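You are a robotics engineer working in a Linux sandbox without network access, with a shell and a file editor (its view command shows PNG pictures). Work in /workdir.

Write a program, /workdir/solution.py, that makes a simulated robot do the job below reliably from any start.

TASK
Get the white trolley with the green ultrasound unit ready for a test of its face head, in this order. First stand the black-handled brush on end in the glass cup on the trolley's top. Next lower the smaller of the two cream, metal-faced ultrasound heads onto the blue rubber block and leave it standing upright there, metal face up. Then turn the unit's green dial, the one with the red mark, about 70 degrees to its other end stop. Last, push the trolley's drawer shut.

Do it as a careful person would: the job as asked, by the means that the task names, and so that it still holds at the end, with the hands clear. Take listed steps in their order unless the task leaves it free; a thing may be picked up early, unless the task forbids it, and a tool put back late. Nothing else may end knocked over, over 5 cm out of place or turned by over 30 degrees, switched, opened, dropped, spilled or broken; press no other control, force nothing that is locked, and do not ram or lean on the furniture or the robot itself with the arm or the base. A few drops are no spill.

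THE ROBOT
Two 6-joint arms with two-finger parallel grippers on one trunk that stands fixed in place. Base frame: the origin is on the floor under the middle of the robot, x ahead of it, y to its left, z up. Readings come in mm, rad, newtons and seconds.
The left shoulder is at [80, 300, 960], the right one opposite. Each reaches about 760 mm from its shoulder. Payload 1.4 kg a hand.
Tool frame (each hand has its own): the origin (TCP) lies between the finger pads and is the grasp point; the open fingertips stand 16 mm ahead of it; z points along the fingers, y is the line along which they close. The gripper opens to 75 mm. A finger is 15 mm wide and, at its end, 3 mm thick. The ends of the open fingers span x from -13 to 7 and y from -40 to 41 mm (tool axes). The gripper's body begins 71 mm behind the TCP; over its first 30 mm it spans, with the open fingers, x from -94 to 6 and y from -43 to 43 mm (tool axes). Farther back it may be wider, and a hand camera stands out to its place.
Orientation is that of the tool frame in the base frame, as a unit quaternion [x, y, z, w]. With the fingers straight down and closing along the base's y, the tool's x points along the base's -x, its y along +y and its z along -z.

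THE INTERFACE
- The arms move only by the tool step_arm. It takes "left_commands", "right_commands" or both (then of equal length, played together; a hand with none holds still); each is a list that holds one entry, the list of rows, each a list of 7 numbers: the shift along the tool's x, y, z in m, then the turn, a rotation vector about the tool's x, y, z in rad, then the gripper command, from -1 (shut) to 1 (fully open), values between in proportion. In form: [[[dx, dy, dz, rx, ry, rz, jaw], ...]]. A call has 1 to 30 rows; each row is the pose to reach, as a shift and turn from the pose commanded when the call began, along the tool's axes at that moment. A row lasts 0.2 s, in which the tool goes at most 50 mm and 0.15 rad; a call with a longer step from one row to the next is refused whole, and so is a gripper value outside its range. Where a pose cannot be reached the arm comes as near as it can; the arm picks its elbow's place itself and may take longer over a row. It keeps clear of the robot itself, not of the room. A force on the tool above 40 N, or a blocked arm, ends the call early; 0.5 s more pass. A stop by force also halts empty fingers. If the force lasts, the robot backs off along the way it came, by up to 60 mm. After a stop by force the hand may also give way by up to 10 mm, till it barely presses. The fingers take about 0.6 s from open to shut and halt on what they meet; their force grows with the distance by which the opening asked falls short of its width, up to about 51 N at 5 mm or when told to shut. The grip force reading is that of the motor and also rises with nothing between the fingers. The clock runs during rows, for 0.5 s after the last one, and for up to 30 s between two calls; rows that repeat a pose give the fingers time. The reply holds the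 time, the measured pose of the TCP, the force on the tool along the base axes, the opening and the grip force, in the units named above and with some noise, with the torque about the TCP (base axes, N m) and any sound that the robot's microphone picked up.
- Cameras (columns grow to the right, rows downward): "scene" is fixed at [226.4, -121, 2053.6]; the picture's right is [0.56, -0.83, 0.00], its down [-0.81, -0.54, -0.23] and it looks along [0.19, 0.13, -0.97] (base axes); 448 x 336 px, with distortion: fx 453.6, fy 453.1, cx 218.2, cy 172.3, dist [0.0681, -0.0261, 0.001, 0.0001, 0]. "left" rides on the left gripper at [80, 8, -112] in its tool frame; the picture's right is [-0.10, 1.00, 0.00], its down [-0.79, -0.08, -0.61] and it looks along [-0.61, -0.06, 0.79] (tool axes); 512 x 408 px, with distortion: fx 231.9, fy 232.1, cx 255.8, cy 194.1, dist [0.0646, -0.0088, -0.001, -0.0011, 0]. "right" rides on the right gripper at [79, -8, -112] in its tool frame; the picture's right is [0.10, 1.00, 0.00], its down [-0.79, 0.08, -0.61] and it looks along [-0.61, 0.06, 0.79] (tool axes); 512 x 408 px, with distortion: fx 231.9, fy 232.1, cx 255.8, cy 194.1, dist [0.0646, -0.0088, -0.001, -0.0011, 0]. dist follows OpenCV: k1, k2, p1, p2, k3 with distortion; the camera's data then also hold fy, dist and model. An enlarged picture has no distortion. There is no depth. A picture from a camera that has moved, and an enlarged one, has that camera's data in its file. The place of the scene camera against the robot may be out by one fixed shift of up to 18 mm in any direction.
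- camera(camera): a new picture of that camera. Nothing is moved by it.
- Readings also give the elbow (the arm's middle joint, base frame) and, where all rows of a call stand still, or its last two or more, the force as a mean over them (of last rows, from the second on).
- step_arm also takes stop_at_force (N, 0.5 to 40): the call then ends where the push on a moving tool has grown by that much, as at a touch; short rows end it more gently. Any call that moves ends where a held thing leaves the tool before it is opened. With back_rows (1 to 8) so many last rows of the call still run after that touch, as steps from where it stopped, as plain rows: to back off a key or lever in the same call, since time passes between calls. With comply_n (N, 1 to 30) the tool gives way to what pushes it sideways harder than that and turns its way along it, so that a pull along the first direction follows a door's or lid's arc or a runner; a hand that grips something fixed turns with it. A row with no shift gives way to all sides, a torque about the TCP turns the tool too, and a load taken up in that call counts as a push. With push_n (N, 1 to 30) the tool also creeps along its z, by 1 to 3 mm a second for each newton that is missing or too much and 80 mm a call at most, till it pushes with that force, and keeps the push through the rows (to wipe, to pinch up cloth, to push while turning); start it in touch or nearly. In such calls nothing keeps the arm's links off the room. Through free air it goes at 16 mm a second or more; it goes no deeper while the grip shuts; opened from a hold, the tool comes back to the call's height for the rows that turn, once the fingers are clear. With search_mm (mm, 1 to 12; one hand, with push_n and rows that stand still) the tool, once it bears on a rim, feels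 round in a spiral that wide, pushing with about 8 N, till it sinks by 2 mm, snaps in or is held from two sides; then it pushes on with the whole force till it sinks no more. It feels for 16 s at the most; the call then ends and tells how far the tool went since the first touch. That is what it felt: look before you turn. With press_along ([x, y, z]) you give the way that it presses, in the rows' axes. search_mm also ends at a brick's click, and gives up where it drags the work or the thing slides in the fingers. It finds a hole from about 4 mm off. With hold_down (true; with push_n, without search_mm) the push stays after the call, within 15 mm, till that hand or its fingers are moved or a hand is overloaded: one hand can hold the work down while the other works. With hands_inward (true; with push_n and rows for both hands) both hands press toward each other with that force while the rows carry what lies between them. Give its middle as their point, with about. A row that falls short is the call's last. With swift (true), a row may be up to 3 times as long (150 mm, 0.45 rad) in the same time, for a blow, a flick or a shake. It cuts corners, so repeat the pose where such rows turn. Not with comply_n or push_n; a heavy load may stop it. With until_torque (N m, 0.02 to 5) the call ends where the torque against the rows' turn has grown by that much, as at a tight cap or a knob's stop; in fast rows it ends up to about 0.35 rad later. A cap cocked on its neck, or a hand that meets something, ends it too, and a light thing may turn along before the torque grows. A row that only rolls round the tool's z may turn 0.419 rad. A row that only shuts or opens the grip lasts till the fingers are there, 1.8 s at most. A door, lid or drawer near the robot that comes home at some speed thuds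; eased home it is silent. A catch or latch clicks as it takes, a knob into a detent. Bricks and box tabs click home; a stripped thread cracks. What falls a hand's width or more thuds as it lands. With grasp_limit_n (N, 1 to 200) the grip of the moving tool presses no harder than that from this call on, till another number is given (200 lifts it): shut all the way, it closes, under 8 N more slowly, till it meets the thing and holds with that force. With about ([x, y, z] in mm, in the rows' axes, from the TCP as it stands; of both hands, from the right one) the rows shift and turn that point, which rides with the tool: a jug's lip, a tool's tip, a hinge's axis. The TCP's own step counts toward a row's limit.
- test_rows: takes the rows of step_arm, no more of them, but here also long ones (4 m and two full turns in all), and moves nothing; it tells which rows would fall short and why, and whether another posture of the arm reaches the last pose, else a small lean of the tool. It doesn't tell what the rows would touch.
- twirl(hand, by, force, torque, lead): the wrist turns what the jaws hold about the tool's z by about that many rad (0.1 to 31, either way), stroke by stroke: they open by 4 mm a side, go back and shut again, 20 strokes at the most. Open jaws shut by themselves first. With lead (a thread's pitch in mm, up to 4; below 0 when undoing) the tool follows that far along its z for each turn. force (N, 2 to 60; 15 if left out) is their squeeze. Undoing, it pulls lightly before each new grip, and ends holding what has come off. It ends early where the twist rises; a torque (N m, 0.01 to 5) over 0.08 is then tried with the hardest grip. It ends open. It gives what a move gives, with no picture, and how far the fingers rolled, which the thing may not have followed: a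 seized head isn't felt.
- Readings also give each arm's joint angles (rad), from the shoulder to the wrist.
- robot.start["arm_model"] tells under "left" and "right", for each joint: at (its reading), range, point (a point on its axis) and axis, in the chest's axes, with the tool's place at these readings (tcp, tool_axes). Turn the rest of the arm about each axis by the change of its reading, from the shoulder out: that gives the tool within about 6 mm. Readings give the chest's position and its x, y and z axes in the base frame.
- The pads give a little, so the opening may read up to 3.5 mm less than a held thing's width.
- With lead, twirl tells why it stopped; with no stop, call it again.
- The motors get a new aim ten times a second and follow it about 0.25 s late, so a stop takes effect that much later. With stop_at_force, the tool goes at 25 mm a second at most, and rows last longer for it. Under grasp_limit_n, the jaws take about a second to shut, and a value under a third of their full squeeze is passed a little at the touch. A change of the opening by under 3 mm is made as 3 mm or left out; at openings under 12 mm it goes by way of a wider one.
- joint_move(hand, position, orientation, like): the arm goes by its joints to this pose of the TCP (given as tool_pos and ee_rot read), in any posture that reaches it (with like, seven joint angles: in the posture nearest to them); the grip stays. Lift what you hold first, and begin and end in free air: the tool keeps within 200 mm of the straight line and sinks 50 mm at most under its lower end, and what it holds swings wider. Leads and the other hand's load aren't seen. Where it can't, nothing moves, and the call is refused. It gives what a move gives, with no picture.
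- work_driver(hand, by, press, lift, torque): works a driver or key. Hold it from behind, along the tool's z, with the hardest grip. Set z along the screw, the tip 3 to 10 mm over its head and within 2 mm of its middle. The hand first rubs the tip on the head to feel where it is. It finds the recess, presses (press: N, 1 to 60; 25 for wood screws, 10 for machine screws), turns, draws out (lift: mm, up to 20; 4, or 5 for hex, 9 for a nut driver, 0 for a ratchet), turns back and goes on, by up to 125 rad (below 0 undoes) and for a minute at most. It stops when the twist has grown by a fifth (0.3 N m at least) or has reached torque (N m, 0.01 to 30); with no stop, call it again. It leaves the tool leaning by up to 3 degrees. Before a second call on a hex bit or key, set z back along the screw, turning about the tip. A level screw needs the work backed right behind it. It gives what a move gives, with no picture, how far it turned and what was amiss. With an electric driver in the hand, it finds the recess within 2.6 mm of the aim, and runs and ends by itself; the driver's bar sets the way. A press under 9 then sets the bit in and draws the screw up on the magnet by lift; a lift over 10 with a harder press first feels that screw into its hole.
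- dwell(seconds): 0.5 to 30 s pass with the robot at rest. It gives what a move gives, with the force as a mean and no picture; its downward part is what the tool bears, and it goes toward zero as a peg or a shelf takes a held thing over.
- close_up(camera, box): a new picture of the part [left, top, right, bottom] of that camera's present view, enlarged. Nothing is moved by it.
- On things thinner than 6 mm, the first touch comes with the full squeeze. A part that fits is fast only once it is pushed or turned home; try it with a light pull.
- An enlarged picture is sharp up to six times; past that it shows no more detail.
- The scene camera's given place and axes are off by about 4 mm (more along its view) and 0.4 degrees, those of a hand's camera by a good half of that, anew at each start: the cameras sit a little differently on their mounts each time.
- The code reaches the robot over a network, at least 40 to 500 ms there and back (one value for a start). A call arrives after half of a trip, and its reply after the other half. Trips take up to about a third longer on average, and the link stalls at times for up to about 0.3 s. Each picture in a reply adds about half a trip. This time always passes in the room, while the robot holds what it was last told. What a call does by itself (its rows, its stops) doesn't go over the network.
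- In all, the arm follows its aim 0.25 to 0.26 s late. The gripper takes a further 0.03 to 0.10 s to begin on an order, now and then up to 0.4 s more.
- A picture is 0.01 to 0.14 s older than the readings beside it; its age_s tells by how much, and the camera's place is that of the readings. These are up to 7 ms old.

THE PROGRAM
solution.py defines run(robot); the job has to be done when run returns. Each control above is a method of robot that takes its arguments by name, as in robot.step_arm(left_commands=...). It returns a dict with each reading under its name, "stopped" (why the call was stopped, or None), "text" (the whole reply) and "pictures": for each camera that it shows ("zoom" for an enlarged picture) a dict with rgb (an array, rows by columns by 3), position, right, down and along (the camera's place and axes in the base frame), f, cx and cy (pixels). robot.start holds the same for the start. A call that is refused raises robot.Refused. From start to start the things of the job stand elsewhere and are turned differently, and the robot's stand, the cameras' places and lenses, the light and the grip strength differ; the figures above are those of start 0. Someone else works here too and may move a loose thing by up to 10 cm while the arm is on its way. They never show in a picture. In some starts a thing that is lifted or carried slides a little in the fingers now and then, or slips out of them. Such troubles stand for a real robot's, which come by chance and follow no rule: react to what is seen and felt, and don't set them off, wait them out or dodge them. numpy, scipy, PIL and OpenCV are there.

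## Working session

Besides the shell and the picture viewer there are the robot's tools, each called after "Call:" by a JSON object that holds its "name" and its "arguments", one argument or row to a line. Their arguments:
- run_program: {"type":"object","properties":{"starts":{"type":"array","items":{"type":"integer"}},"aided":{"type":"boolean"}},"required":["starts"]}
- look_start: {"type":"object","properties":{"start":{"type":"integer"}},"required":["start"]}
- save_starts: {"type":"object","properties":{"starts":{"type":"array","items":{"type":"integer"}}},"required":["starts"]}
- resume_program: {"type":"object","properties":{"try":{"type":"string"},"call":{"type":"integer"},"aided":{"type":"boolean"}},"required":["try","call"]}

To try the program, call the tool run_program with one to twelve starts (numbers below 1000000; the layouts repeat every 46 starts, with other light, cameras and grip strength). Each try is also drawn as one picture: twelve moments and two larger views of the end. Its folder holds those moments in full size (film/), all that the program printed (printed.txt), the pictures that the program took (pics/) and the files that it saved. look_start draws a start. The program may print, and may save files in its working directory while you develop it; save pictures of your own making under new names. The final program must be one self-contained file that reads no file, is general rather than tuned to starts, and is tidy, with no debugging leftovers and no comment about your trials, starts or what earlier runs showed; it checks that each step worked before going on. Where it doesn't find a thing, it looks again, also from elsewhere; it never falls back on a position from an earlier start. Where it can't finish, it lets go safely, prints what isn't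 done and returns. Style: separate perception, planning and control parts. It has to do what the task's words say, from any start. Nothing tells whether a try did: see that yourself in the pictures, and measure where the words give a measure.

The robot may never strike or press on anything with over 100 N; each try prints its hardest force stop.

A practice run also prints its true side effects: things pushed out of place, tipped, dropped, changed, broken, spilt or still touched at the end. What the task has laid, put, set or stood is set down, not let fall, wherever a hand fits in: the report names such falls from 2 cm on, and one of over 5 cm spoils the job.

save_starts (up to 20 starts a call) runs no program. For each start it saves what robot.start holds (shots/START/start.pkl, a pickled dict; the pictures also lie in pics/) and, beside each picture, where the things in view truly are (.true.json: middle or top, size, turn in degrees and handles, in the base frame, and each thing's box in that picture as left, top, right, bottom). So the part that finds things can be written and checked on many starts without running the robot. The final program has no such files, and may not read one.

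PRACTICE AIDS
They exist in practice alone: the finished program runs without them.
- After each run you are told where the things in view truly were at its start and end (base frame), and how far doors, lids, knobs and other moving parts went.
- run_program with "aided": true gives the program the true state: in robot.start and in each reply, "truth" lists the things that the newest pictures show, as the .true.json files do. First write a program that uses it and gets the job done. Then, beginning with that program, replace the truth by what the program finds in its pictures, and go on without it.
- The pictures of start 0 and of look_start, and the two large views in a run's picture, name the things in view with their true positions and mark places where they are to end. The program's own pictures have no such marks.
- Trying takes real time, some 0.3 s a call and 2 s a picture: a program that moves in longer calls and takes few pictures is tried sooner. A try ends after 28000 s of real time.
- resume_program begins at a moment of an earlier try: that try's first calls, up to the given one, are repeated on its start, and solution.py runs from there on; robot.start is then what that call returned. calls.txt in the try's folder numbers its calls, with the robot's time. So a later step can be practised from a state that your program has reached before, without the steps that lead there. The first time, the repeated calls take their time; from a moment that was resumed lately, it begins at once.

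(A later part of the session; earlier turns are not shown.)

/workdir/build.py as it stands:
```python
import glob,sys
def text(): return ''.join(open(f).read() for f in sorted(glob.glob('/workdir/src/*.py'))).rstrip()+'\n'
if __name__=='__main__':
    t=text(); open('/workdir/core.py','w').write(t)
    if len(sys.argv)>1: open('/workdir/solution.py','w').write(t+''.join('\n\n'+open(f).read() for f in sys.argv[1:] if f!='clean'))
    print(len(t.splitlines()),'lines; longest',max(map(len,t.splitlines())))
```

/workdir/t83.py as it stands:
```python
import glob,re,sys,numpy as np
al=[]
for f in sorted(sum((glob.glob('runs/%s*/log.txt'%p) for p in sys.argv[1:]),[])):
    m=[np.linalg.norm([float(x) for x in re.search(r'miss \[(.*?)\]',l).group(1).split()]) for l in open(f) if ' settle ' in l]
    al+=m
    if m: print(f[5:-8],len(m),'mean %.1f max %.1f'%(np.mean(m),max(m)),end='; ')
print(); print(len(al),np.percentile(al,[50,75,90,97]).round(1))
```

Call:
{"name": "run_program", "arguments": {
  "starts": [183,2043,24,152,174,2041],
  "aided": true
}}

```text
start 183: the program ran to its end; ended at 301 s after 122 calls; force stops 0; side effects: none; picture: runs/063_start183/film.png
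truly, at the start (base frame, mm): mask brush middle [546.0, -87.0, 770.0], turned -45.0 degrees; stick cup middle [481.0, 262.0, 810.0], turned 150.0 degrees; face ultrasound head middle [425.0, 32.0, 834.0], turned 62.0 degrees; test block middle [410.0, 170.0, 783.0], turned -135.0 degrees; ultrasound unit head dial middle [660.0, -146.0, 853.0], turned to 0.0 degrees (shut 0.0, open 70.0); white trolley drawer middle [505.0, -61.0, 671.0], slid to 100.0 (shut 0.0, open 270.0); lip wands box middle [548.0, 315.0, 796.0], turned -45.0 degrees; ultrasound unit power button middle [479.0, 48.0, 857.0], slid to -0.0 (shut 0.0, open 2.0); eye shield middle [426.0, 103.0, 654.0], turned -49.0 degrees; ultrasound unit start button middle [578.0, -51.0, 857.0], slid to -0.0 (shut 0.0, open 2.0); body ultrasound head middle [598.0, 194.0, 1106.0], turned -135.0 degrees; gel pad sachet middle [556.0, -120.0, 651.0], turned -42.0 degrees; eye shield middle [379.0, 53.0, 654.0], turned -41.0 degrees; gel pad sachet middle [624.0, -188.0, 651.0], turned -42.0 degrees; gel pad sachet middle [489.0, -53.0, 651.0], turned -46.0 degrees; ultrasound unit middle [672.0, 42.0, 979.0], turned -45.0 degrees
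truly, at the end (base frame, mm): mask brush middle [494.0, 276.0, 851.0], turned 53.0 degrees; stick cup middle [481.0, 262.0, 810.0], turned 150.0 degrees; face ultrasound head middle [407.0, 169.0, 870.0], turned 32.0 degrees; test block middle [410.0, 170.0, 783.0], turned -135.0 degrees; ultrasound unit head dial middle [660.0, -146.0, 853.0], turned to 70.0 degrees (shut 0.0, open 70.0); white trolley drawer middle [576.0, 10.0, 671.0], slid to 0.0 (shut 0.0, open 270.0); lip wands box middle [548.0, 315.0, 796.0], turned -45.0 degrees; body ultrasound head middle [598.0, 194.0, 1106.0], turned -135.0 degrees
truly, parts that move: ultrasound unit head dial turns from 0 (shut) to 70 (open) degrees: 0 at the start, 0 to 70 on the way, 70 at the end; white trolley drawer slides from 0 (shut) to 270 (open) mm: 100 at the start, 0 to 100 on the way, 0 at the end; ultrasound unit power button slides from 0 (shut) to 2 (open) mm: -0 at the start, -0 to -0 on the way, -0 at the end; ultrasound unit start button slides from 0 (shut) to 2 (open) mm: -0 at the start, -0 to -0 on the way, -0 at the end
The job is done.
calls 122 pics 60 481s

start 2043: the program ran to its end; ended at 299 s after 137 calls; force stops 0; side effects: none; picture: runs/063_start2043/film.png
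truly, at the start (base frame, mm): mask brush middle [697.0, 275.0, 770.0], turned 0.0 degrees; stick cup middle [410.0, 465.0, 810.0], turned -90.0 degrees; face ultrasound head middle [542.0, 278.0, 834.0], turned 23.0 degrees; test block middle [420.0, 360.0, 783.0], turned -90.0 degrees; ultrasound unit head dial middle [820.0, 314.0, 853.0], turned to 0.0 degrees (shut 0.0, open 70.0); white trolley drawer middle [650.0, 264.0, 671.0], slid to 100.0 (shut 0.0, open 270.0); ultrasound unit power button middle [555.0, 323.0, 857.0], slid to -0.0 (shut 0.0, open 2.0); eye shield middle [479.0, 324.0, 654.0], turned -4.0 degrees; lip wands box middle [415.0, 560.0, 796.0], turned 0.0 degrees; eye shield middle [481.0, 256.0, 654.0], turned 4.0 degrees; ultrasound unit start button middle [695.0, 323.0, 857.0], slid to -0.0 (shut 0.0, open 2.0); body ultrasound head middle [535.0, 510.0, 1106.0], turned -90.0 degrees; gel pad sachet middle [634.0, 259.0, 651.0], turned -1.0 degrees; gel pad sachet middle [635.0, 394.0, 651.0], turned -1.0 degrees; ultrasound unit middle [695.0, 455.0, 979.0], turned 0.0 degrees; skin prep bottle middle [405.0, 375.0, 481.0], turned -42.0 degrees
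truly, at the end (base frame, mm): mask brush middle [398.0, 480.0, 851.0], turned -53.0 degrees; stick cup middle [410.0, 465.0, 810.0], turned -90.0 degrees; face ultrasound head middle [422.0, 351.0, 870.0], turned 22.0 degrees; test block middle [420.0, 360.0, 783.0], turned -90.0 degrees; ultrasound unit head dial middle [820.0, 314.0, 853.0], turned to 68.8 degrees (shut 0.0, open 70.0); white trolley drawer middle [650.0, 364.0, 671.0], slid to -0.0 (shut 0.0, open 270.0); body ultrasound head middle [535.0, 510.0, 1106.0], turned -90.0 degrees; lip wands box middle [415.0, 560.0, 796.0], turned 0.0 degrees; ultrasound unit power button middle [555.0, 323.0, 857.0], slid to -0.0 (shut 0.0, open 2.0)
truly, parts that move: ultrasound unit head dial turns from 0 (shut) to 70 (open) degrees: 0 at the start, 0 to 70 on the way, 68.8 at the end; white trolley drawer slides from 0 (shut) to 270 (open) mm: 100 at the start, -0 to 100 on the way, -0 at the end; ultrasound unit power button slides from 0 (shut) to 2 (open) mm: -0 at the start, -0 to -0 on the way, -0 at the end; ultrasound unit start button slides from 0 (shut) to 2 (open) mm: -0 at the start, -0 to -0 on the way, -0 at the end
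The job is done.
calls 137 pics 62 513s

start 24: the program ran to its end; ended at 291 s after 132 calls; force stops 0; side effects: none; picture: runs/063_start24/film.png
truly, at the start (base frame, mm): mask brush middle [640.0, 275.0, 770.0], turned 6.0 degrees; stick cup middle [425.0, 459.0, 810.0], turned 180.0 degrees; face ultrasound head middle [460.0, 275.0, 834.0], turned -90.0 degrees; test block middle [420.0, 360.0, 783.0], turned -90.0 degrees; ultrasound unit head dial middle [820.0, 314.0, 853.0], turned to 0.0 degrees (shut 0.0, open 70.0); white trolley drawer middle [650.0, 264.0, 671.0], slid to 100.0 (shut 0.0, open 270.0); ultrasound unit power button middle [555.0, 323.0, 857.0], slid to -0.0 (shut 0.0, open 2.0); eye shield middle [479.0, 324.0, 654.0], turned -4.0 degrees; eye shield middle [481.0, 256.0, 654.0], turned 4.0 degrees; lip wands box middle [415.0, 560.0, 796.0], turned 0.0 degrees; ultrasound unit start button middle [695.0, 323.0, 857.0], slid to -0.0 (shut 0.0, open 2.0); body ultrasound head middle [535.0, 510.0, 1106.0], turned -90.0 degrees; gel pad sachet middle [634.0, 259.0, 651.0], turned -1.0 degrees; gel pad sachet middle [635.0, 394.0, 651.0], turned -1.0 degrees; ultrasound unit middle [695.0, 455.0, 979.0], turned 0.0 degrees; skin prep bottle middle [405.0, 375.0, 481.0], turned -42.0 degrees
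truly, at the end (base frame, mm): mask brush middle [417.0, 475.0, 847.0], turned -59.0 degrees; stick cup middle [425.0, 459.0, 810.0], turned 180.0 degrees; face ultrasound head middle [419.0, 360.0, 870.0], turned -105.0 degrees; test block middle [420.0, 360.0, 783.0], turned -90.0 degrees; ultrasound unit head dial middle [820.0, 314.0, 853.0], turned to 68.9 degrees (shut 0.0, open 70.0); white trolley drawer middle [650.0, 364.0, 671.0], slid to -0.0 (shut 0.0, open 270.0); body ultrasound head middle [535.0, 510.0, 1106.0], turned -90.0 degrees; lip wands box middle [415.0, 560.0, 796.0], turned 0.0 degrees; ultrasound unit power button middle [555.0, 323.0, 857.0], slid to -0.0 (shut 0.0, open 2.0); ultrasound unit middle [695.0, 455.0, 979.0], turned 0.0 degrees
truly, parts that move: ultrasound unit head dial turns from 0 (shut) to 70 (open) degrees: 0 at the start, 0 to 70 on the way, 68.9 at the end; white trolley drawer slides from 0 (shut) to 270 (open) mm: 100 at the start, -0 to 100 on the way, -0 at the end; ultrasound unit power button slides from 0 (shut) to 2 (open) mm: -0 at the start, -0 to -0 on the way, -0 at the end; ultrasound unit start button slides from 0 (shut) to 2 (open) mm: -0 at the start, -0 to -0 on the way, -0 at the end
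The job is done.
calls 132 pics 60 480s

start 152: the program ran to its end; ended at 414 s after 180 calls; force stops 0; side effects: none; picture: runs/063_start152/film.png
truly, at the start (base frame, mm): mask brush middle [596.0, -138.0, 770.0], turned 134.0 degrees; stick cup middle [489.0, 236.0, 810.0], turned -41.0 degrees; face ultrasound head middle [378.0, 81.0, 834.0], turned -135.0 degrees; test block middle [410.0, 170.0, 783.0], turned -135.0 degrees; ultrasound unit head dial middle [660.0, -146.0, 853.0], turned to 0.0 degrees (shut 0.0, open 70.0); white trolley drawer middle [505.0, -61.0, 671.0], slid to 100.0 (shut 0.0, open 270.0); lip wands box middle [548.0, 315.0, 796.0], turned -45.0 degrees; ultrasound unit power button middle [479.0, 48.0, 857.0], slid to -0.0 (shut 0.0, open 2.0); eye shield middle [426.0, 103.0, 654.0], turned -49.0 degrees; ultrasound unit start button middle [578.0, -51.0, 857.0], slid to -0.0 (shut 0.0, open 2.0); ultrasound unit cord middle [687.0, 326.0, 763.0]; body ultrasound head middle [598.0, 194.0, 1106.0], turned -135.0 degrees; gel pad sachet middle [556.0, -120.0, 651.0], turned -42.0 degrees; eye shield middle [379.0, 53.0, 654.0], turned -41.0 degrees; gel pad sachet middle [624.0, -188.0, 651.0], turned -42.0 degrees; gel pad sachet middle [489.0, -53.0, 651.0], turned -46.0 degrees
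truly, at the end (base frame, mm): mask brush middle [498.0, 256.0, 857.0], turned 69.0 degrees; stick cup middle [489.0, 236.0, 810.0], turned -40.0 degrees; face ultrasound head middle [412.0, 168.0, 870.0], turned -150.0 degrees; test block middle [410.0, 170.0, 783.0], turned -135.0 degrees; ultrasound unit head dial middle [660.0, -146.0, 853.0], turned to 69.7 degrees (shut 0.0, open 70.0); white trolley drawer middle [576.0, 10.0, 671.0], slid to 0.0 (shut 0.0, open 270.0); lip wands box middle [548.0, 315.0, 796.0], turned -45.0 degrees; body ultrasound head middle [598.0, 194.0, 1106.0], turned -135.0 degrees
truly, parts that move: ultrasound unit head dial turns from 0 (shut) to 70 (open) degrees: 0 at the start, 0 to 70 on the way, 69.7 at the end; white trolley drawer slides from 0 (shut) to 270 (open) mm: 100 at the start, 0 to 155.1 on the way, 0 at the end; ultrasound unit power button slides from 0 (shut) to 2 (open) mm: -0 at the start, -0 to -0 on the way, -0 at the end; ultrasound unit start button slides from 0 (shut) to 2 (open) mm: -0 at the start, -0 to -0 on the way, -0 at the end
Setback: the left arm was stopped: stopped in row 12 (left hand): the held thing left the tool; the commanded pose is now the measured one
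The job is done.
calls 180 pics 82 681s

start 174: the program ran to its end; ended at 325 s after 149 calls; force stops 0; side effects: none; picture: runs/063_start174/film.png
truly, at the start (base frame, mm): mask brush middle [574.0, -178.0, 770.0], turned -39.0 degrees; stick cup middle [491.0, 173.0, 810.0], turned 47.0 degrees; face ultrasound head middle [421.0, -30.0, 834.0], turned 139.0 degrees; test block middle [410.0, 99.0, 783.0], turned -135.0 degrees; ultrasound unit head dial middle [660.0, -217.0, 853.0], turned to 0.0 degrees (shut 0.0, open 70.0); white trolley drawer middle [505.0, -131.0, 671.0], slid to 100.0 (shut 0.0, open 270.0); lip wands box middle [548.0, 244.0, 796.0], turned -45.0 degrees; ultrasound unit start button middle [578.0, -122.0, 857.0], slid to -0.0 (shut 0.0, open 2.0); ultrasound unit power button middle [479.0, -23.0, 857.0], slid to -0.0 (shut 0.0, open 2.0); gel pad sachet middle [556.0, -191.0, 651.0], turned -42.0 degrees; gel pad sachet middle [489.0, -124.0, 651.0], turned -46.0 degrees; ultrasound unit cord middle [687.0, 255.0, 763.0]; gel pad sachet middle [624.0, -259.0, 651.0], turned -42.0 degrees; eye shield middle [426.0, 32.0, 654.0], turned -49.0 degrees; body ultrasound head middle [598.0, 124.0, 1106.0], turned -135.0 degrees; eye shield middle [379.0, -18.0, 654.0], turned -41.0 degrees
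truly, at the end (base frame, mm): mask brush middle [505.0, 185.0, 849.0], turned 46.0 degrees; stick cup middle [491.0, 173.0, 810.0], turned 47.0 degrees; face ultrasound head middle [405.0, 103.0, 870.0], turned 109.0 degrees; test block middle [410.0, 99.0, 783.0], turned -135.0 degrees; ultrasound unit head dial middle [660.0, -217.0, 853.0], turned to 70.0 degrees (shut 0.0, open 70.0); white trolley drawer middle [576.0, -61.0, 671.0], slid to 0.0 (shut 0.0, open 270.0); lip wands box middle [548.0, 244.0, 796.0], turned -45.0 degrees; body ultrasound head middle [598.0, 124.0, 1106.0], turned -135.0 degrees
truly, parts that move: ultrasound unit head dial turns from 0 (shut) to 70 (open) degrees: 0 at the start, 0 to 70 on the way, 70 at the end; white trolley drawer slides from 0 (shut) to 270 (open) mm: 100 at the start, 0 to 100 on the way, 0 at the end; ultrasound unit start button slides from 0 (shut) to 2 (open) mm: -0 at the start, -0 to -0 on the way, -0 at the end; ultrasound unit power button slides from 0 (shut) to 2 (open) mm: -0 at the start, -0 to -0 on the way, -0 at the end
Setback: the brush is not where it was
The job is done.
calls 149 pics 72 536s

start 2041: the program ran to its end; ended at 255 s after 136 calls; force stops 0; side effects: none; picture: runs/063_start2041/film.png
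truly, at the start (base frame, mm): mask brush middle [543.0, -81.0, 770.0], turned 126.0 degrees; stick cup middle [491.0, 238.0, 810.0], turned -27.0 degrees; face ultrasound head middle [378.0, 81.0, 834.0], turned -135.0 degrees; test block middle [410.0, 170.0, 783.0], turned -135.0 degrees; ultrasound unit head dial middle [660.0, -146.0, 853.0], turned to 0.0 degrees (shut 0.0, open 70.0); white trolley drawer middle [505.0, -61.0, 671.0], slid to 100.0 (shut 0.0, open 270.0); lip wands box middle [548.0, 315.0, 796.0], turned -45.0 degrees; eye shield middle [426.0, 103.0, 654.0], turned -49.0 degrees; ultrasound unit start button middle [578.0, -51.0, 857.0], slid to -0.0 (shut 0.0, open 2.0); body ultrasound head middle [598.0, 194.0, 1106.0], turned -135.0 degrees; gel pad sachet middle [556.0, -120.0, 651.0], turned -42.0 degrees; eye shield middle [379.0, 53.0, 654.0], turned -41.0 degrees; gel pad sachet middle [624.0, -188.0, 651.0], turned -42.0 degrees; gel pad sachet middle [489.0, -53.0, 651.0], turned -46.0 degrees; ultrasound unit middle [672.0, 42.0, 979.0], turned -45.0 degrees; gel pad sachet middle [586.0, 41.0, 651.0], turned -46.0 degrees
truly, at the end (base frame, mm): mask brush middle [508.0, 248.0, 850.0], turned 41.0 degrees; stick cup middle [492.0, 239.0, 810.0], turned -27.0 degrees; face ultrasound head middle [412.0, 169.0, 870.0], turned -150.0 degrees; test block middle [410.0, 170.0, 783.0], turned -135.0 degrees; ultrasound unit head dial middle [660.0, -146.0, 853.0], turned to 70.0 degrees (shut 0.0, open 70.0); white trolley drawer middle [576.0, 10.0, 671.0], slid to 0.0 (shut 0.0, open 270.0); lip wands box middle [548.0, 315.0, 796.0], turned -45.0 degrees
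truly, parts that move: ultrasound unit head dial turns from 0 (shut) to 70 (open) degrees: 0 at the start, 0 to 70 on the way, 70 at the end; white trolley drawer slides from 0 (shut) to 270 (open) mm: 100 at the start, 0 to 100 on the way, 0 at the end; ultrasound unit start button slides from 0 (shut) to 2 (open) mm: -0 at the start, -0 to -0 on the way, -0 at the end; ultrasound unit power button slides from 0 (shut) to 2 (open) mm: -0 at the start, -0 to -0 on the way, -0 at the end
The job is done.
calls 136 pics 73 424s
```

```bash
cd /workdir && python t83.py 063
```

```text
063_start152 12 mean 2.0 max 3.6; 063_start174 11 mean 1.9 max 3.8; 063_start183 8 mean 1.5 max 2.6; 063_start2041 8 mean 1.9 max 2.7; 063_start2043 10 mean 2.9 max 9.9; 063_start24 8 mean 2.1 max 2.8; 
57 [1.8 2.4 2.8 5. ]
```

```bash
cd /workdir && python build.py clean && cp solution.py good_v3.py && wc -l solution.py && python -c "import solution" && grep -n "open(\|pickle\|log(\|rec(" solution.py | head
```

```text
2252 lines; longest 120
2252 solution.py
335:        red, green, blue = np.moveaxis(np.log(cv2.GaussianBlur(data['rgb'].astype(np.float32), (0, 0), 0.7) + 12), 2, 0)
```

Call:
{"name": "run_program", "arguments": {
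  "starts": [2048,2049,2050,2051,2052,2053,2054,2055,2056,2057,2058,2059]
}}

```text
start 2048: the program ran to its end; ended at 317 s after 139 calls; force stops 0; side effects: none; picture: runs/064_start2048/film.png
truly, at the start (base frame, mm): mask brush middle [640.0, 275.0, 770.0], turned 6.0 degrees; stick cup middle [425.0, 459.0, 810.0], turned 180.0 degrees; face ultrasound head middle [460.0, 275.0, 834.0], turned -90.0 degrees; test block middle [420.0, 360.0, 783.0], turned -90.0 degrees; ultrasound unit head dial middle [820.0, 314.0, 853.0], turned to 0.0 degrees (shut 0.0, open 70.0); white trolley drawer middle [650.0, 264.0, 671.0], slid to 100.0 (shut 0.0, open 270.0); ultrasound unit power button middle [555.0, 323.0, 857.0], slid to -0.0 (shut 0.0, open 2.0); eye shield middle [479.0, 324.0, 654.0], turned -4.0 degrees; eye shield middle [481.0, 256.0, 654.0], turned 4.0 degrees; lip wands box middle [415.0, 560.0, 796.0], turned 0.0 degrees; ultrasound unit start button middle [695.0, 323.0, 857.0], slid to -0.0 (shut 0.0, open 2.0); body ultrasound head middle [535.0, 510.0, 1106.0], turned -90.0 degrees; gel pad sachet middle [634.0, 259.0, 651.0], turned -1.0 degrees; gel pad sachet middle [635.0, 394.0, 651.0], turned -1.0 degrees; ultrasound unit middle [695.0, 455.0, 979.0], turned 0.0 degrees; skin prep bottle middle [405.0, 375.0, 481.0], turned -42.0 degrees
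truly, at the end (base frame, mm): mask brush middle [415.0, 473.0, 848.0], turned -59.0 degrees; stick cup middle [425.0, 459.0, 810.0], turned 180.0 degrees; face ultrasound head middle [421.0, 360.0, 870.0], turned -105.0 degrees; test block middle [420.0, 360.0, 783.0], turned -90.0 degrees; ultrasound unit head dial middle [820.0, 314.0, 853.0], turned to 68.8 degrees (shut 0.0, open 70.0); white trolley drawer middle [650.0, 364.0, 671.0], slid to 0.0 (shut 0.0, open 270.0); body ultrasound head middle [535.0, 510.0, 1106.0], turned -90.0 degrees; lip wands box middle [415.0, 560.0, 796.0], turned 0.0 degrees; ultrasound unit power button middle [555.0, 323.0, 857.0], slid to -0.0 (shut 0.0, open 2.0); ultrasound unit middle [695.0, 455.0, 979.0], turned 0.0 degrees
truly, parts that move: ultrasound unit head dial turns from 0 (shut) to 70 (open) degrees: 0 at the start, 0 to 68.8 on the way, 68.8 at the end; white trolley drawer slides from 0 (shut) to 270 (open) mm: 100 at the start, 0 to 100 on the way, 0 at the end; ultrasound unit power button slides from 0 (shut) to 2 (open) mm: -0 at the start, -0 to -0 on the way, -0 at the end; ultrasound unit start button slides from 0 (shut) to 2 (open) mm: -0 at the start, -0 to -0 on the way, -0 at the end
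The job is done.

start 2049: the program ran to its end; ended at 275 s after 124 calls; force stops 0; side effects: none; picture: runs/064_start2049/film.png
truly, at the start (base frame, mm): mask brush middle [499.0, -32.0, 770.0], turned -41.0 degrees; stick cup middle [477.0, 251.0, 810.0], turned -135.0 degrees; face ultrasound head middle [378.0, 81.0, 834.0], turned -135.0 degrees; test block middle [410.0, 170.0, 783.0], turned -135.0 degrees; ultrasound unit head dial middle [660.0, -146.0, 853.0], turned to 0.0 degrees (shut 0.0, open 70.0); white trolley drawer middle [505.0, -61.0, 671.0], slid to 100.0 (shut 0.0, open 270.0); lip wands box middle [548.0, 315.0, 796.0], turned -45.0 degrees; ultrasound unit power button middle [479.0, 48.0, 857.0], slid to -0.0 (shut 0.0, open 2.0); eye shield middle [426.0, 103.0, 654.0], turned -49.0 degrees; ultrasound unit start button middle [578.0, -51.0, 857.0], slid to -0.0 (shut 0.0, open 2.0); ultrasound unit cord middle [687.0, 326.0, 763.0]; body ultrasound head middle [598.0, 194.0, 1106.0], turned -135.0 degrees; gel pad sachet middle [556.0, -120.0, 651.0], turned -42.0 degrees; eye shield middle [379.0, 53.0, 654.0], turned -41.0 degrees; gel pad sachet middle [624.0, -188.0, 651.0], turned -42.0 degrees; gel pad sachet middle [489.0, -53.0, 651.0], turned -46.0 degrees
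truly, at the end (base frame, mm): mask brush middle [493.0, 262.0, 849.0], turned 33.0 degrees; stick cup middle [478.0, 251.0, 810.0], turned -135.0 degrees; face ultrasound head middle [409.0, 169.0, 870.0], turned -150.0 degrees; test block middle [410.0, 170.0, 783.0], turned -135.0 degrees; ultrasound unit head dial middle [660.0, -146.0, 853.0], turned to 70.0 degrees (shut 0.0, open 70.0); white trolley drawer middle [576.0, 10.0, 671.0], slid to 0.0 (shut 0.0, open 270.0); lip wands box middle [548.0, 315.0, 796.0], turned -45.0 degrees; body ultrasound head middle [598.0, 194.0, 1106.0], turned -135.0 degrees
truly, parts that move: ultrasound unit head dial turns from 0 (shut) to 70 (open) degrees: 0 at the start, 0 to 70 on the way, 70 at the end; white trolley drawer slides from 0 (shut) to 270 (open) mm: 100 at the start, 0 to 100 on the way, 0 at the end; ultrasound unit power button slides from 0 (shut) to 2 (open) mm: -0 at the start, -0 to -0 on the way, -0 at the end; ultrasound unit start button slides from 0 (shut) to 2 (open) mm: -0 at the start, -0 to -0 on the way, -0 at the end
The job is done.

start 2050: the program ran to its end; ended at 294 s after 124 calls; force stops 0; side effects: none; picture: runs/064_start2050/film.png
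truly, at the start (base frame, mm): mask brush middle [582.0, -145.0, 770.0], turned -46.0 degrees; stick cup middle [496.0, 239.0, 810.0], turned 96.0 degrees; face ultrasound head middle [444.0, 21.0, 834.0], turned 40.0 degrees; test block middle [410.0, 170.0, 783.0], turned -135.0 degrees; ultrasound unit head dial middle [660.0, -146.0, 853.0], turned to 0.0 degrees (shut 0.0, open 70.0); white trolley drawer middle [505.0, -61.0, 671.0], slid to 100.0 (shut 0.0, open 270.0); lip wands box middle [548.0, 315.0, 796.0], turned -45.0 degrees; ultrasound unit power button middle [479.0, 48.0, 857.0], slid to -0.0 (shut 0.0, open 2.0); eye shield middle [426.0, 103.0, 654.0], turned -49.0 degrees; ultrasound unit start button middle [578.0, -51.0, 857.0], slid to -0.0 (shut 0.0, open 2.0); body ultrasound head middle [598.0, 194.0, 1106.0], turned -135.0 degrees; gel pad sachet middle [556.0, -120.0, 651.0], turned -42.0 degrees; eye shield middle [379.0, 53.0, 654.0], turned -41.0 degrees; gel pad sachet middle [624.0, -188.0, 651.0], turned -42.0 degrees; gel pad sachet middle [489.0, -53.0, 651.0], turned -46.0 degrees; ultrasound unit middle [672.0, 42.0, 979.0], turned -45.0 degrees
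truly, at the end (base frame, mm): mask brush middle [513.0, 247.0, 851.0], turned 38.0 degrees; stick cup middle [497.0, 239.0, 810.0], turned 96.0 degrees; face ultrasound head middle [413.0, 167.0, 870.0], turned 25.0 degrees; test block middle [410.0, 170.0, 783.0], turned -135.0 degrees; ultrasound unit head dial middle [660.0, -146.0, 853.0], turned to 69.8 degrees (shut 0.0, open 70.0); white trolley drawer middle [576.0, 10.0, 671.0], slid to -0.0 (shut 0.0, open 270.0); lip wands box middle [548.0, 315.0, 796.0], turned -45.0 degrees; body ultrasound head middle [598.0, 194.0, 1106.0], turned -135.0 degrees
truly, parts that move: ultrasound unit head dial turns from 0 (shut) to 70 (open) degrees: 0 at the start, 0 to 70 on the way, 69.8 at the end; white trolley drawer slides from 0 (shut) to 270 (open) mm: 100 at the start, -0 to 100 on the way, -0 at the end; ultrasound unit power button slides from 0 (shut) to 2 (open) mm: -0 at the start, -0 to -0 on the way, -0 at the end; ultrasound unit start button slides from 0 (shut) to 2 (open) mm: -0 at the start, -0 to -0 on the way, -0 at the end
The job is done.

start 2051: the program ran to its end; ended at 241 s after 122 calls; force stops 0; side effects: none; picture: runs/064_start2051/film.png
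truly, at the start (base frame, mm): mask brush middle [561.0, -92.0, 770.0], turned -59.0 degrees; stick cup middle [488.0, 249.0, 810.0], turned -162.0 degrees; face ultrasound head middle [378.0, 81.0, 834.0], turned -135.0 degrees; test block middle [410.0, 170.0, 783.0], turned -135.0 degrees; ultrasound unit head dial middle [660.0, -146.0, 853.0], turned to 0.0 degrees (shut 0.0, open 70.0); white trolley drawer middle [505.0, -61.0, 671.0], slid to 100.0 (shut 0.0, open 270.0); lip wands box middle [548.0, 315.0, 796.0], turned -45.0 degrees; ultrasound unit power button middle [479.0, 48.0, 857.0], slid to -0.0 (shut 0.0, open 2.0); eye shield middle [426.0, 103.0, 654.0], turned -49.0 degrees; ultrasound unit start button middle [578.0, -51.0, 857.0], slid to -0.0 (shut 0.0, open 2.0); ultrasound unit cord middle [687.0, 326.0, 763.0]; body ultrasound head middle [598.0, 194.0, 1106.0], turned -135.0 degrees; gel pad sachet middle [556.0, -120.0, 651.0], turned -42.0 degrees; eye shield middle [379.0, 53.0, 654.0], turned -41.0 degrees; gel pad sachet middle [624.0, -188.0, 651.0], turned -42.0 degrees; gel pad sachet middle [489.0, -53.0, 651.0], turned -46.0 degrees
truly, at the end (base frame, mm): mask brush middle [507.0, 250.0, 849.0], turned 1.0 degrees; stick cup middle [488.0, 249.0, 810.0], turned -162.0 degrees; face ultrasound head middle [412.0, 168.0, 870.0], turned -150.0 degrees; test block middle [410.0, 170.0, 783.0], turned -135.0 degrees; ultrasound unit head dial middle [660.0, -146.0, 853.0], turned to 70.0 degrees (shut 0.0, open 70.0); white trolley drawer middle [576.0, 10.0, 671.0], slid to 0.0 (shut 0.0, open 270.0); lip wands box middle [548.0, 315.0, 796.0], turned -45.0 degrees; body ultrasound head middle [598.0, 194.0, 1106.0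], turned -135.0 degrees
truly, parts that move: ultrasound unit head dial turns from 0 (shut) to 70 (open) degrees: 0 at the start, 0 to 70 on the way, 70 at the end; white trolley drawer slides from 0 (shut) to 270 (open) mm: 100 at the start, 0 to 100 on the way, 0 at the end; ultrasound unit power button slides from 0 (shut) to 2 (open) mm: -0 at the start, -0 to -0 on the way, -0 at the end; ultrasound unit start button slides from 0 (shut) to 2 (open) mm: -0 at the start, -0 to -0 on the way, -0 at the end
The job is done.

start 2052: the program ran to its end; ended at 815 s after 314 calls; force stops 0; side effects: eye shield was pushed out of place; picture: runs/064_start2052/film.png
truly, at the start (base frame, mm): mask brush middle [617.0, -157.0, 770.0], turned -45.0 degrees; stick cup middle [548.0, 180.0, 810.0], turned -135.0 degrees; face ultrasound head middle [517.0, -53.0, 834.0], turned -118.0 degrees; test block middle [481.0, 99.0, 783.0], turned -135.0 degrees; ultrasound unit head dial middle [731.0, -217.0, 853.0], turned to 0.0 degrees (shut 0.0, open 70.0); white trolley drawer middle [576.0, -131.0, 671.0], slid to 100.0 (shut 0.0, open 270.0); lip wands box middle [619.0, 244.0, 796.0], turned -45.0 degrees; gel pad sachet middle [560.0, -124.0, 651.0], turned -46.0 degrees; gel pad sachet middle [627.0, -191.0, 651.0], turned -42.0 degrees; eye shield middle [450.0, -18.0, 654.0], turned -41.0 degrees; eye shield middle [497.0, 32.0, 654.0], turned -49.0 degrees; gel pad sachet middle [695.0, -259.0, 651.0], turned -42.0 degrees; ultrasound unit cord middle [758.0, 255.0, 763.0]; body ultrasound head middle [668.0, 124.0, 1106.0], turned -135.0 degrees; gel pad sachet middle [657.0, -29.0, 651.0], turned -46.0 degrees; ultrasound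 unit middle [742.0, -28.0, 979.0], turned -45.0 degrees
truly, at the end (base frame, mm): mask brush middle [563.0, 191.0, 851.0], turned 41.0 degrees; stick cup middle [548.0, 181.0, 810.0], turned -135.0 degrees; face ultrasound head middle [482.0, 102.0, 870.0], turned -180.0 degrees; test block middle [481.0, 99.0, 783.0], turned -135.0 degrees; ultrasound unit head dial middle [731.0, -217.0, 853.0], turned to 70.0 degrees (shut 0.0, open 70.0); white trolley drawer middle [646.0, -61.0, 671.0], slid to -0.0 (shut 0.0, open 270.0)
truly, parts that move: ultrasound unit head dial turns from 0 (shut) to 70 (open) degrees: 0 at the start, 0 to 70 on the way, 70 at the end; white trolley drawer slides from 0 (shut) to 270 (open) mm: 100 at the start, -0 to 181.9 on the way, -0 at the end; ultrasound unit start button slides from 0 (shut) to 2 (open) mm: -0 at the start, -0 to -0 on the way, -0 at the end; ultrasound unit power button slides from 0 (shut) to 2 (open) mm: -0 at the start, -0 to -0 on the way, -0 at the end
Setback: the right arm was stopped: stopped in row 8 (right hand): the held thing left the tool; the commanded pose is now the measured one
Setback: the head has been moved
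Setback: the head is not in the fingers
Setback: the head is not where it was
Setback: the head is not in the fingers
Setback: the head is out of reach
Setback: the head, as it was held, could not go onto the block
Setback: the head, as it was held, could not go onto the block
The job is done.

start 2053: the program ran to its end; ended at 275 s after 135 calls; force stops 0; side effects: none; picture: runs/064_start2053/film.png
truly, at the start (base frame, mm): mask brush middle [566.0, -125.0, 770.0], turned 134.0 degrees; stick cup middle [484.0, 242.0, 810.0], turned -122.0 degrees; face ultrasound head middle [335.0, 116.0, 834.0], turned -135.0 degrees; test block middle [410.0, 170.0, 783.0], turned -135.0 degrees; ultrasound unit head dial middle [660.0, -146.0, 853.0], turned to 0.0 degrees (shut 0.0, open 70.0); white trolley drawer middle [505.0, -61.0, 671.0], slid to 100.0 (shut 0.0, open 270.0); lip wands box middle [548.0, 315.0, 796.0], turned -45.0 degrees; ultrasound unit power button middle [479.0, 48.0, 857.0], slid to -0.0 (shut 0.0, open 2.0); eye shield middle [426.0, 103.0, 654.0], turned -49.0 degrees; ultrasound unit start button middle [578.0, -51.0, 857.0], slid to -0.0 (shut 0.0, open 2.0); ultrasound unit cord middle [687.0, 326.0, 763.0]; body ultrasound head middle [598.0, 194.0, 1106.0], turned -135.0 degrees; gel pad sachet middle [556.0, -120.0, 651.0], turned -42.0 degrees; eye shield middle [379.0, 53.0, 654.0], turned -41.0 degrees; gel pad sachet middle [624.0, -188.0, 651.0], turned -42.0 degrees; gel pad sachet middle [489.0, -53.0, 651.0], turned -46.0 degrees
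truly, at the end (base frame, mm): mask brush middle [503.0, 239.0, 849.0], turned -7.0 degrees; stick cup middle [484.0, 242.0, 810.0], turned -122.0 degrees; face ultrasound head middle [409.0, 169.0, 870.0], turned -134.0 degrees; test block middle [410.0, 170.0, 783.0], turned -135.0 degrees; ultrasound unit head dial middle [660.0, -146.0, 853.0], turned to 70.0 degrees (shut 0.0, open 70.0); white trolley drawer middle [576.0, 10.0, 671.0], slid to 0.0 (shut 0.0, open 270.0); lip wands box middle [548.0, 315.0, 796.0], turned -45.0 degrees; body ultrasound head middle [598.0, 194.0, 1106.0], turned -135.0 degrees
truly, parts that move: ultrasound unit head dial turns from 0 (shut) to 70 (open) degrees: 0 at the start, 0 to 70 on the way, 70 at the end; white trolley drawer slides from 0 (shut) to 270 (open) mm: 100 at the start, 0 to 100 on the way, 0 at the end; ultrasound unit power button slides from 0 (shut) to 2 (open) mm: -0 at the start, -0 to -0 on the way, -0 at the end; ultrasound unit start button slides from 0 (shut) to 2 (open) mm: -0 at the start, -0 to -0 on the way, -0 at the end
Setback: the brush is not where it was
The job is done.

start 2054: the program ran to its end; ended at 324 s after 142 calls; force stops 0; side effects: none; picture: runs/064_start2054/film.png
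truly, at the start (base frame, mm): mask brush middle [476.0, -27.0, 770.0], turned 131.0 degrees; stick cup middle [478.0, 242.0, 810.0], turned 123.0 degrees; face ultrasound head middle [378.0, 81.0, 834.0], turned -135.0 degrees; test block middle [410.0, 170.0, 783.0], turned -135.0 degrees; ultrasound unit head dial middle [660.0, -146.0, 853.0], turned to 0.0 degrees (shut 0.0, open 70.0); white trolley drawer middle [505.0, -61.0, 671.0], slid to 100.0 (shut 0.0, open 270.0); lip wands box middle [548.0, 315.0, 796.0], turned -45.0 degrees; eye shield middle [426.0, 103.0, 654.0], turned -49.0 degrees; ultrasound unit start button middle [578.0, -51.0, 857.0], slid to -0.0 (shut 0.0, open 2.0); body ultrasound head middle [598.0, 194.0, 1106.0], turned -135.0 degrees; gel pad sachet middle [556.0, -120.0, 651.0], turned -42.0 degrees; eye shield middle [379.0, 53.0, 654.0], turned -41.0 degrees; gel pad sachet middle [624.0, -188.0, 651.0], turned -42.0 degrees; gel pad sachet middle [489.0, -53.0, 651.0], turned -46.0 degrees; ultrasound unit middle [672.0, 42.0, 979.0], turned -45.0 degrees; gel pad sachet middle [586.0, 41.0, 651.0], turned -46.0 degrees
truly, at the end (base frame, mm): mask brush middle [484.0, 261.0, 852.0], turned 73.0 degrees; stick cup middle [478.0, 242.0, 810.0], turned 123.0 degrees; face ultrasound head middle [412.0, 169.0, 870.0], turned -150.0 degrees; test block middle [410.0, 170.0, 783.0], turned -135.0 degrees; ultrasound unit head dial middle [660.0, -146.0, 853.0], turned to 69.8 degrees (shut 0.0, open 70.0); white trolley drawer middle [576.0, 10.0, 671.0], slid to 0.0 (shut 0.0, open 270.0); lip wands box middle [548.0, 315.0, 796.0], turned -45.0 degrees; body ultrasound head middle [598.0, 194.0, 1106.0], turned -135.0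 degrees
truly, parts that move: ultrasound unit head dial turns from 0 (shut) to 70 (open) degrees: 0 at the start, 0 to 70 on the way, 69.8 at the end; white trolley drawer slides from 0 (shut) to 270 (open) mm: 100 at the start, 0 to 100 on the way, 0 at the end; ultrasound unit start button slides from 0 (shut) to 2 (open) mm: -0 at the start, -0 to -0 on the way, -0 at the end; ultrasound unit power button slides from 0 (shut) to 2 (open) mm: -0 at the start, -0 to -0 on the way, -0 at the end
The job is done.

start 2055: the program ran to its end; ended at 338 s after 148 calls; force stops 0; side effects: none; picture: runs/064_start2055/film.png
truly, at the start (base frame, mm): mask brush middle [680.0, -213.0, 770.0], turned 146.0 degrees; stick cup middle [555.0, 190.0, 810.0], turned 40.0 degrees; face ultrasound head middle [449.0, 11.0, 834.0], turned -135.0 degrees; test block middle [481.0, 99.0, 783.0], turned -135.0 degrees; ultrasound unit head dial middle [731.0, -217.0, 853.0], turned to 0.0 degrees (shut 0.0, open 70.0); white trolley drawer middle [576.0, -131.0, 671.0], slid to 100.0 (shut 0.0, open 270.0); lip wands box middle [619.0, 244.0, 796.0], turned -45.0 degrees; ultrasound unit start button middle [649.0, -122.0, 857.0], slid to -0.0 (shut 0.0, open 2.0); ultrasound unit power button middle [550.0, -23.0, 857.0], slid to -0.0 (shut 0.0, open 2.0); gel pad sachet middle [560.0, -124.0, 651.0], turned -46.0 degrees; gel pad sachet middle [627.0, -191.0, 651.0], turned -42.0 degrees; eye shield middle [497.0, 32.0, 654.0], turned -49.0 degrees; eye shield middle [450.0, -18.0, 654.0], turned -41.0 degrees; gel pad sachet middle [695.0, -259.0, 651.0], turned -42.0 degrees; ultrasound unit cord middle [758.0, 255.0, 763.0]; body ultrasound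 head middle [668.0, 124.0, 1106.0], turned -135.0 degrees
truly, at the end (base frame, mm): mask brush middle [561.0, 209.0, 853.0], turned 77.0 degrees; stick cup middle [555.0, 190.0, 810.0], turned 40.0 degrees; face ultrasound head middle [479.0, 98.0, 870.0], turned -150.0 degrees; test block middle [481.0, 99.0, 783.0], turned -135.0 degrees; ultrasound unit head dial middle [731.0, -217.0, 853.0], turned to 69.7 degrees (shut 0.0, open 70.0); white trolley drawer middle [646.0, -61.0, 671.0], slid to 0.0 (shut 0.0, open 270.0)
truly, parts that move: ultrasound unit head dial turns from 0 (shut) to 70 (open) degrees: 0 at the start, 0 to 70 on the way, 69.7 at the end; white trolley drawer slides from 0 (shut) to 270 (open) mm: 100 at the start, 0 to 100 on the way, 0 at the end; ultrasound unit start button slides from 0 (shut) to 2 (open) mm: -0 at the start, -0 to -0 on the way, -0 at the end; ultrasound unit power button slides from 0 (shut) to 2 (open) mm: -0 at the start, -0 to -0 on the way, -0 at the end
The job is done.

start 2056: the program ran to its end; ended at 263 s after 127 calls; force stops 0; side effects: none; picture: runs/064_start2056/film.png
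truly, at the start (base frame, mm): mask brush middle [628.0, -178.0, 770.0], turned 133.0 degrees; stick cup middle [477.0, 251.0, 810.0], turned -135.0 degrees; face ultrasound head middle [378.0, 81.0, 834.0], turned -135.0 degrees; test block middle [410.0, 170.0, 783.0], turned -135.0 degrees; ultrasound unit head dial middle [660.0, -146.0, 853.0], turned to 0.0 degrees (shut 0.0, open 70.0); white trolley drawer middle [505.0, -61.0, 671.0], slid to 100.0 (shut 0.0, open 270.0); lip wands box middle [548.0, 315.0, 796.0], turned -45.0 degrees; ultrasound unit power button middle [479.0, 48.0, 857.0], slid to -0.0 (shut 0.0, open 2.0); eye shield middle [426.0, 103.0, 654.0], turned -49.0 degrees; ultrasound unit start button middle [578.0, -51.0, 857.0], slid to -0.0 (shut 0.0, open 2.0); body ultrasound head middle [598.0, 194.0, 1106.0], turned -135.0 degrees; gel pad sachet middle [556.0, -120.0, 651.0], turned -42.0 degrees; eye shield middle [379.0, 53.0, 654.0], turned -41.0 degrees; gel pad sachet middle [624.0, -188.0, 651.0], turned -42.0 degrees; gel pad sachet middle [489.0, -53.0, 651.0], turned -46.0 degrees; ultrasound unit middle [672.0, 42.0, 979.0], turned -45.0 degrees
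truly, at the end (base frame, mm): mask brush middle [493.0, 262.0, 849.0], turned 34.0 degrees; stick cup middle [478.0, 251.0, 810.0], turned -135.0 degrees; face ultrasound head middle [413.0, 165.0, 870.0], turned -150.0 degrees; test block middle [410.0, 170.0, 783.0], turned -135.0 degrees; ultrasound unit head dial middle [660.0, -146.0, 853.0], turned to 70.0 degrees (shut 0.0, open 70.0); white trolley drawer middle [576.0, 10.0, 671.0], slid to -0.0 (shut 0.0, open 270.0); lip wands box middle [548.0, 315.0, 796.0], turned -45.0 degrees; body ultrasound head middle [598.0, 194.0, 1106.0], turned -135.0 degrees
truly, parts that move: ultrasound unit head dial turns from 0 (shut) to 70 (open) degrees: 0 at the start, 0 to 70 on the way, 70 at the end; white trolley drawer slides from 0 (shut) to 270 (open) mm: 100 at the start, -0 to 100 on the way, -0 at the end; ultrasound unit power button slides from 0 (shut) to 2 (open) mm: -0 at the start, -0 to -0 on the way, -0 at the end; ultrasound unit start button slides from 0 (shut) to 2 (open) mm: -0 at the start, -0 to -0 on the way, -0 at the end
The job is done.

start 2057: the program ran to its end; ended at 306 s after 126 calls; force stops 0; side effects: none; picture: runs/064_start2057/film.png
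truly, at the start (base frame, mm): mask brush middle [578.0, -97.0, 770.0], turned 140.0 degrees; stick cup middle [495.0, 235.0, 810.0], turned -82.0 degrees; face ultrasound head middle [378.0, 81.0, 834.0], turned -135.0 degrees; test block middle [410.0, 170.0, 783.0], turned -135.0 degrees; ultrasound unit head dial middle [660.0, -146.0, 853.0], turned to 0.0 degrees (shut 0.0, open 70.0); white trolley drawer middle [505.0, -61.0, 671.0], slid to 100.0 (shut 0.0, open 270.0); lip wands box middle [548.0, 315.0, 796.0], turned -45.0 degrees; ultrasound unit power button middle [479.0, 48.0, 857.0], slid to -0.0 (shut 0.0, open 2.0); eye shield middle [426.0, 103.0, 654.0], turned -49.0 degrees; ultrasound unit start button middle [578.0, -51.0, 857.0], slid to -0.0 (shut 0.0, open 2.0); ultrasound unit cord middle [687.0, 326.0, 763.0]; body ultrasound head middle [598.0, 194.0, 1106.0], turned -135.0 degrees; gel pad sachet middle [556.0, -120.0, 651.0], turned -42.0 degrees; eye shield middle [379.0, 53.0, 654.0], turned -41.0 degrees; gel pad sachet middle [624.0, -188.0, 651.0], turned -42.0 degrees; gel pad sachet middle [489.0, -53.0, 651.0], turned -46.0 degrees
truly, at the end (base frame, mm): mask brush middle [504.0, 254.0, 857.0], turned 59.0 degrees; stick cup middle [495.0, 235.0, 810.0], turned -82.0 degrees; face ultrasound head middle [407.0, 167.0, 870.0], turned -150.0 degrees; test block middle [410.0, 170.0, 783.0], turned -135.0 degrees; ultrasound unit head dial middle [660.0, -146.0, 853.0], turned to 70.0 degrees (shut 0.0, open 70.0); white trolley drawer middle [576.0, 10.0, 671.0], slid to 0.0 (shut 0.0, open 270.0); lip wands box middle [548.0, 315.0, 796.0], turned -45.0 degrees; body ultrasound head middle [598.0, 194.0, 1106.0],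 turned -135.0 degrees
truly, parts that move: ultrasound unit head dial turns from 0 (shut) to 70 (open) degrees: 0 at the start, 0 to 70 on the way, 70 at the end; white trolley drawer slides from 0 (shut) to 270 (open) mm: 100 at the start, 0 to 100 on the way, 0 at the end; ultrasound unit power button slides from 0 (shut) to 2 (open) mm: -0 at the start, -0 to -0 on the way, -0 at the end; ultrasound unit start button slides from 0 (shut) to 2 (open) mm: -0 at the start, -0 to -0 on the way, -0 at the end
The job is done.

start 2058: the program ran to its end; ended at 351 s after 145 calls; force stops 0; side effects: none; picture: runs/064_start2058/film.png
truly, at the start (base frame, mm): mask brush middle [557.0, -93.0, 770.0], turned 120.0 degrees; stick cup middle [477.0, 251.0, 810.0], turned -135.0 degrees; face ultrasound head middle [378.0, 81.0, 834.0], turned -135.0 degrees; test block middle [410.0, 170.0, 783.0], turned -135.0 degrees; ultrasound unit head dial middle [660.0, -146.0, 853.0], turned to 0.0 degrees (shut 0.0, open 70.0); white trolley drawer middle [505.0, -61.0, 671.0], slid to 100.0 (shut 0.0, open 270.0); lip wands box middle [548.0, 315.0, 796.0], turned -45.0 degrees; ultrasound unit power button middle [479.0, 48.0, 857.0], slid to -0.0 (shut 0.0, open 2.0); eye shield middle [426.0, 103.0, 654.0], turned -49.0 degrees; ultrasound unit start button middle [578.0, -51.0, 857.0], slid to -0.0 (shut 0.0, open 2.0); ultrasound unit cord middle [687.0, 326.0, 763.0]; body ultrasound head middle [598.0, 194.0, 1106.0], turned -135.0 degrees; gel pad sachet middle [556.0, -120.0, 651.0], turned -42.0 degrees; eye shield middle [379.0, 53.0, 654.0], turned -41.0 degrees; gel pad sachet middle [624.0, -188.0, 651.0], turned -42.0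 degrees; gel pad sachet middle [489.0, -53.0, 651.0], turned -46.0 degrees
truly, at the end (base frame, mm): mask brush middle [493.0, 262.0, 849.0], turned 32.0 degrees; stick cup middle [478.0, 251.0, 810.0], turned -135.0 degrees; face ultrasound head middle [408.0, 170.0, 870.0], turned -151.0 degrees; test block middle [410.0, 170.0, 783.0], turned -135.0 degrees; ultrasound unit head dial middle [660.0, -146.0, 853.0], turned to 69.8 degrees (shut 0.0, open 70.0); white trolley drawer middle [576.0, 10.0, 671.0], slid to 0.0 (shut 0.0, open 270.0); lip wands box middle [548.0, 315.0, 796.0], turned -45.0 degrees; body ultrasound head middle [598.0, 194.0, 1106.0], turned -135.0 degrees
truly, parts that move: ultrasound unit head dial turns from 0 (shut) to 70 (open) degrees: 0 at the start, 0 to 70 on the way, 69.8 at the end; white trolley drawer slides from 0 (shut) to 270 (open) mm: 100 at the start, 0 to 100 on the way, 0 at the end; ultrasound unit power button slides from 0 (shut) to 2 (open) mm: -0 at the start, -0 to -0 on the way, -0 at the end; ultrasound unit start button slides from 0 (shut) to 2 (open) mm: -0 at the start, -0 to -0 on the way, -0 at the end
The job is done.

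start 2059: the program ran to its end; ended at 445 s after 173 calls; force stops 0; side effects: none; picture: runs/064_start2059/film.png
truly, at the start (base frame, mm): mask brush middle [576.0, -125.0, 770.0], turned -34.0 degrees; stick cup middle [478.0, 262.0, 810.0], turned 140.0 degrees; face ultrasound head middle [378.0, 81.0, 834.0], turned -135.0 degrees; test block middle [410.0, 170.0, 783.0], turned -135.0 degrees; ultrasound unit head dial middle [660.0, -146.0, 853.0], turned to 0.0 degrees (shut 0.0, open 70.0); white trolley drawer middle [505.0, -61.0, 671.0], slid to 100.0 (shut 0.0, open 270.0); lip wands box middle [548.0, 315.0, 796.0], turned -45.0 degrees; ultrasound unit power button middle [479.0, 48.0, 857.0], slid to -0.0 (shut 0.0, open 2.0); eye shield middle [426.0, 103.0, 654.0], turned -49.0 degrees; ultrasound unit start button middle [578.0, -51.0, 857.0], slid to -0.0 (shut 0.0, open 2.0); ultrasound unit cord middle [687.0, 326.0, 763.0]; body ultrasound head middle [598.0, 194.0, 1106.0], turned -135.0 degrees; gel pad sachet middle [556.0, -120.0, 651.0], turned -42.0 degrees; eye shield middle [379.0, 53.0, 654.0], turned -41.0 degrees; gel pad sachet middle [624.0, -188.0, 651.0], turned -42.0 degrees; gel pad sachet middle [489.0, -53.0, 651.0], turned -46.0 degrees
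truly, at the end (base frame, mm): mask brush middle [497.0, 263.0, 849.0], turned 0.0 degrees; stick cup middle [478.0, 262.0, 810.0], turned 140.0 degrees; face ultrasound head middle [413.0, 167.0, 870.0], turned -150.0 degrees; test block middle [410.0, 170.0, 783.0], turned -135.0 degrees; ultrasound unit head dial middle [660.0, -146.0, 853.0], turned to 70.0 degrees (shut 0.0, open 70.0); white trolley drawer middle [576.0, 10.0, 671.0], slid to 0.0 (shut 0.0, open 270.0); lip wands box middle [548.0, 315.0, 796.0], turned -45.0 degrees; body ultrasound head middle [598.0, 194.0, 1106.0], turned -135.0 degrees
truly, parts that move: ultrasound unit head dial turns from 0 (shut) to 70 (open) degrees: 0 at the start, 0 to 70 on the way, 70 at the end; white trolley drawer slides from 0 (shut) to 270 (open) mm: 100 at the start, 0 to 100 on the way, 0 at the end; ultrasound unit power button slides from 0 (shut) to 2 (open) mm: -0 at the start, -0 to -0 on the way, -0 at the end; ultrasound unit start button slides from 0 (shut) to 2 (open) mm: -0 at the start, -0 to -0 on the way, -0 at the end
Setback: the brush is not where it was
The job is done.
```

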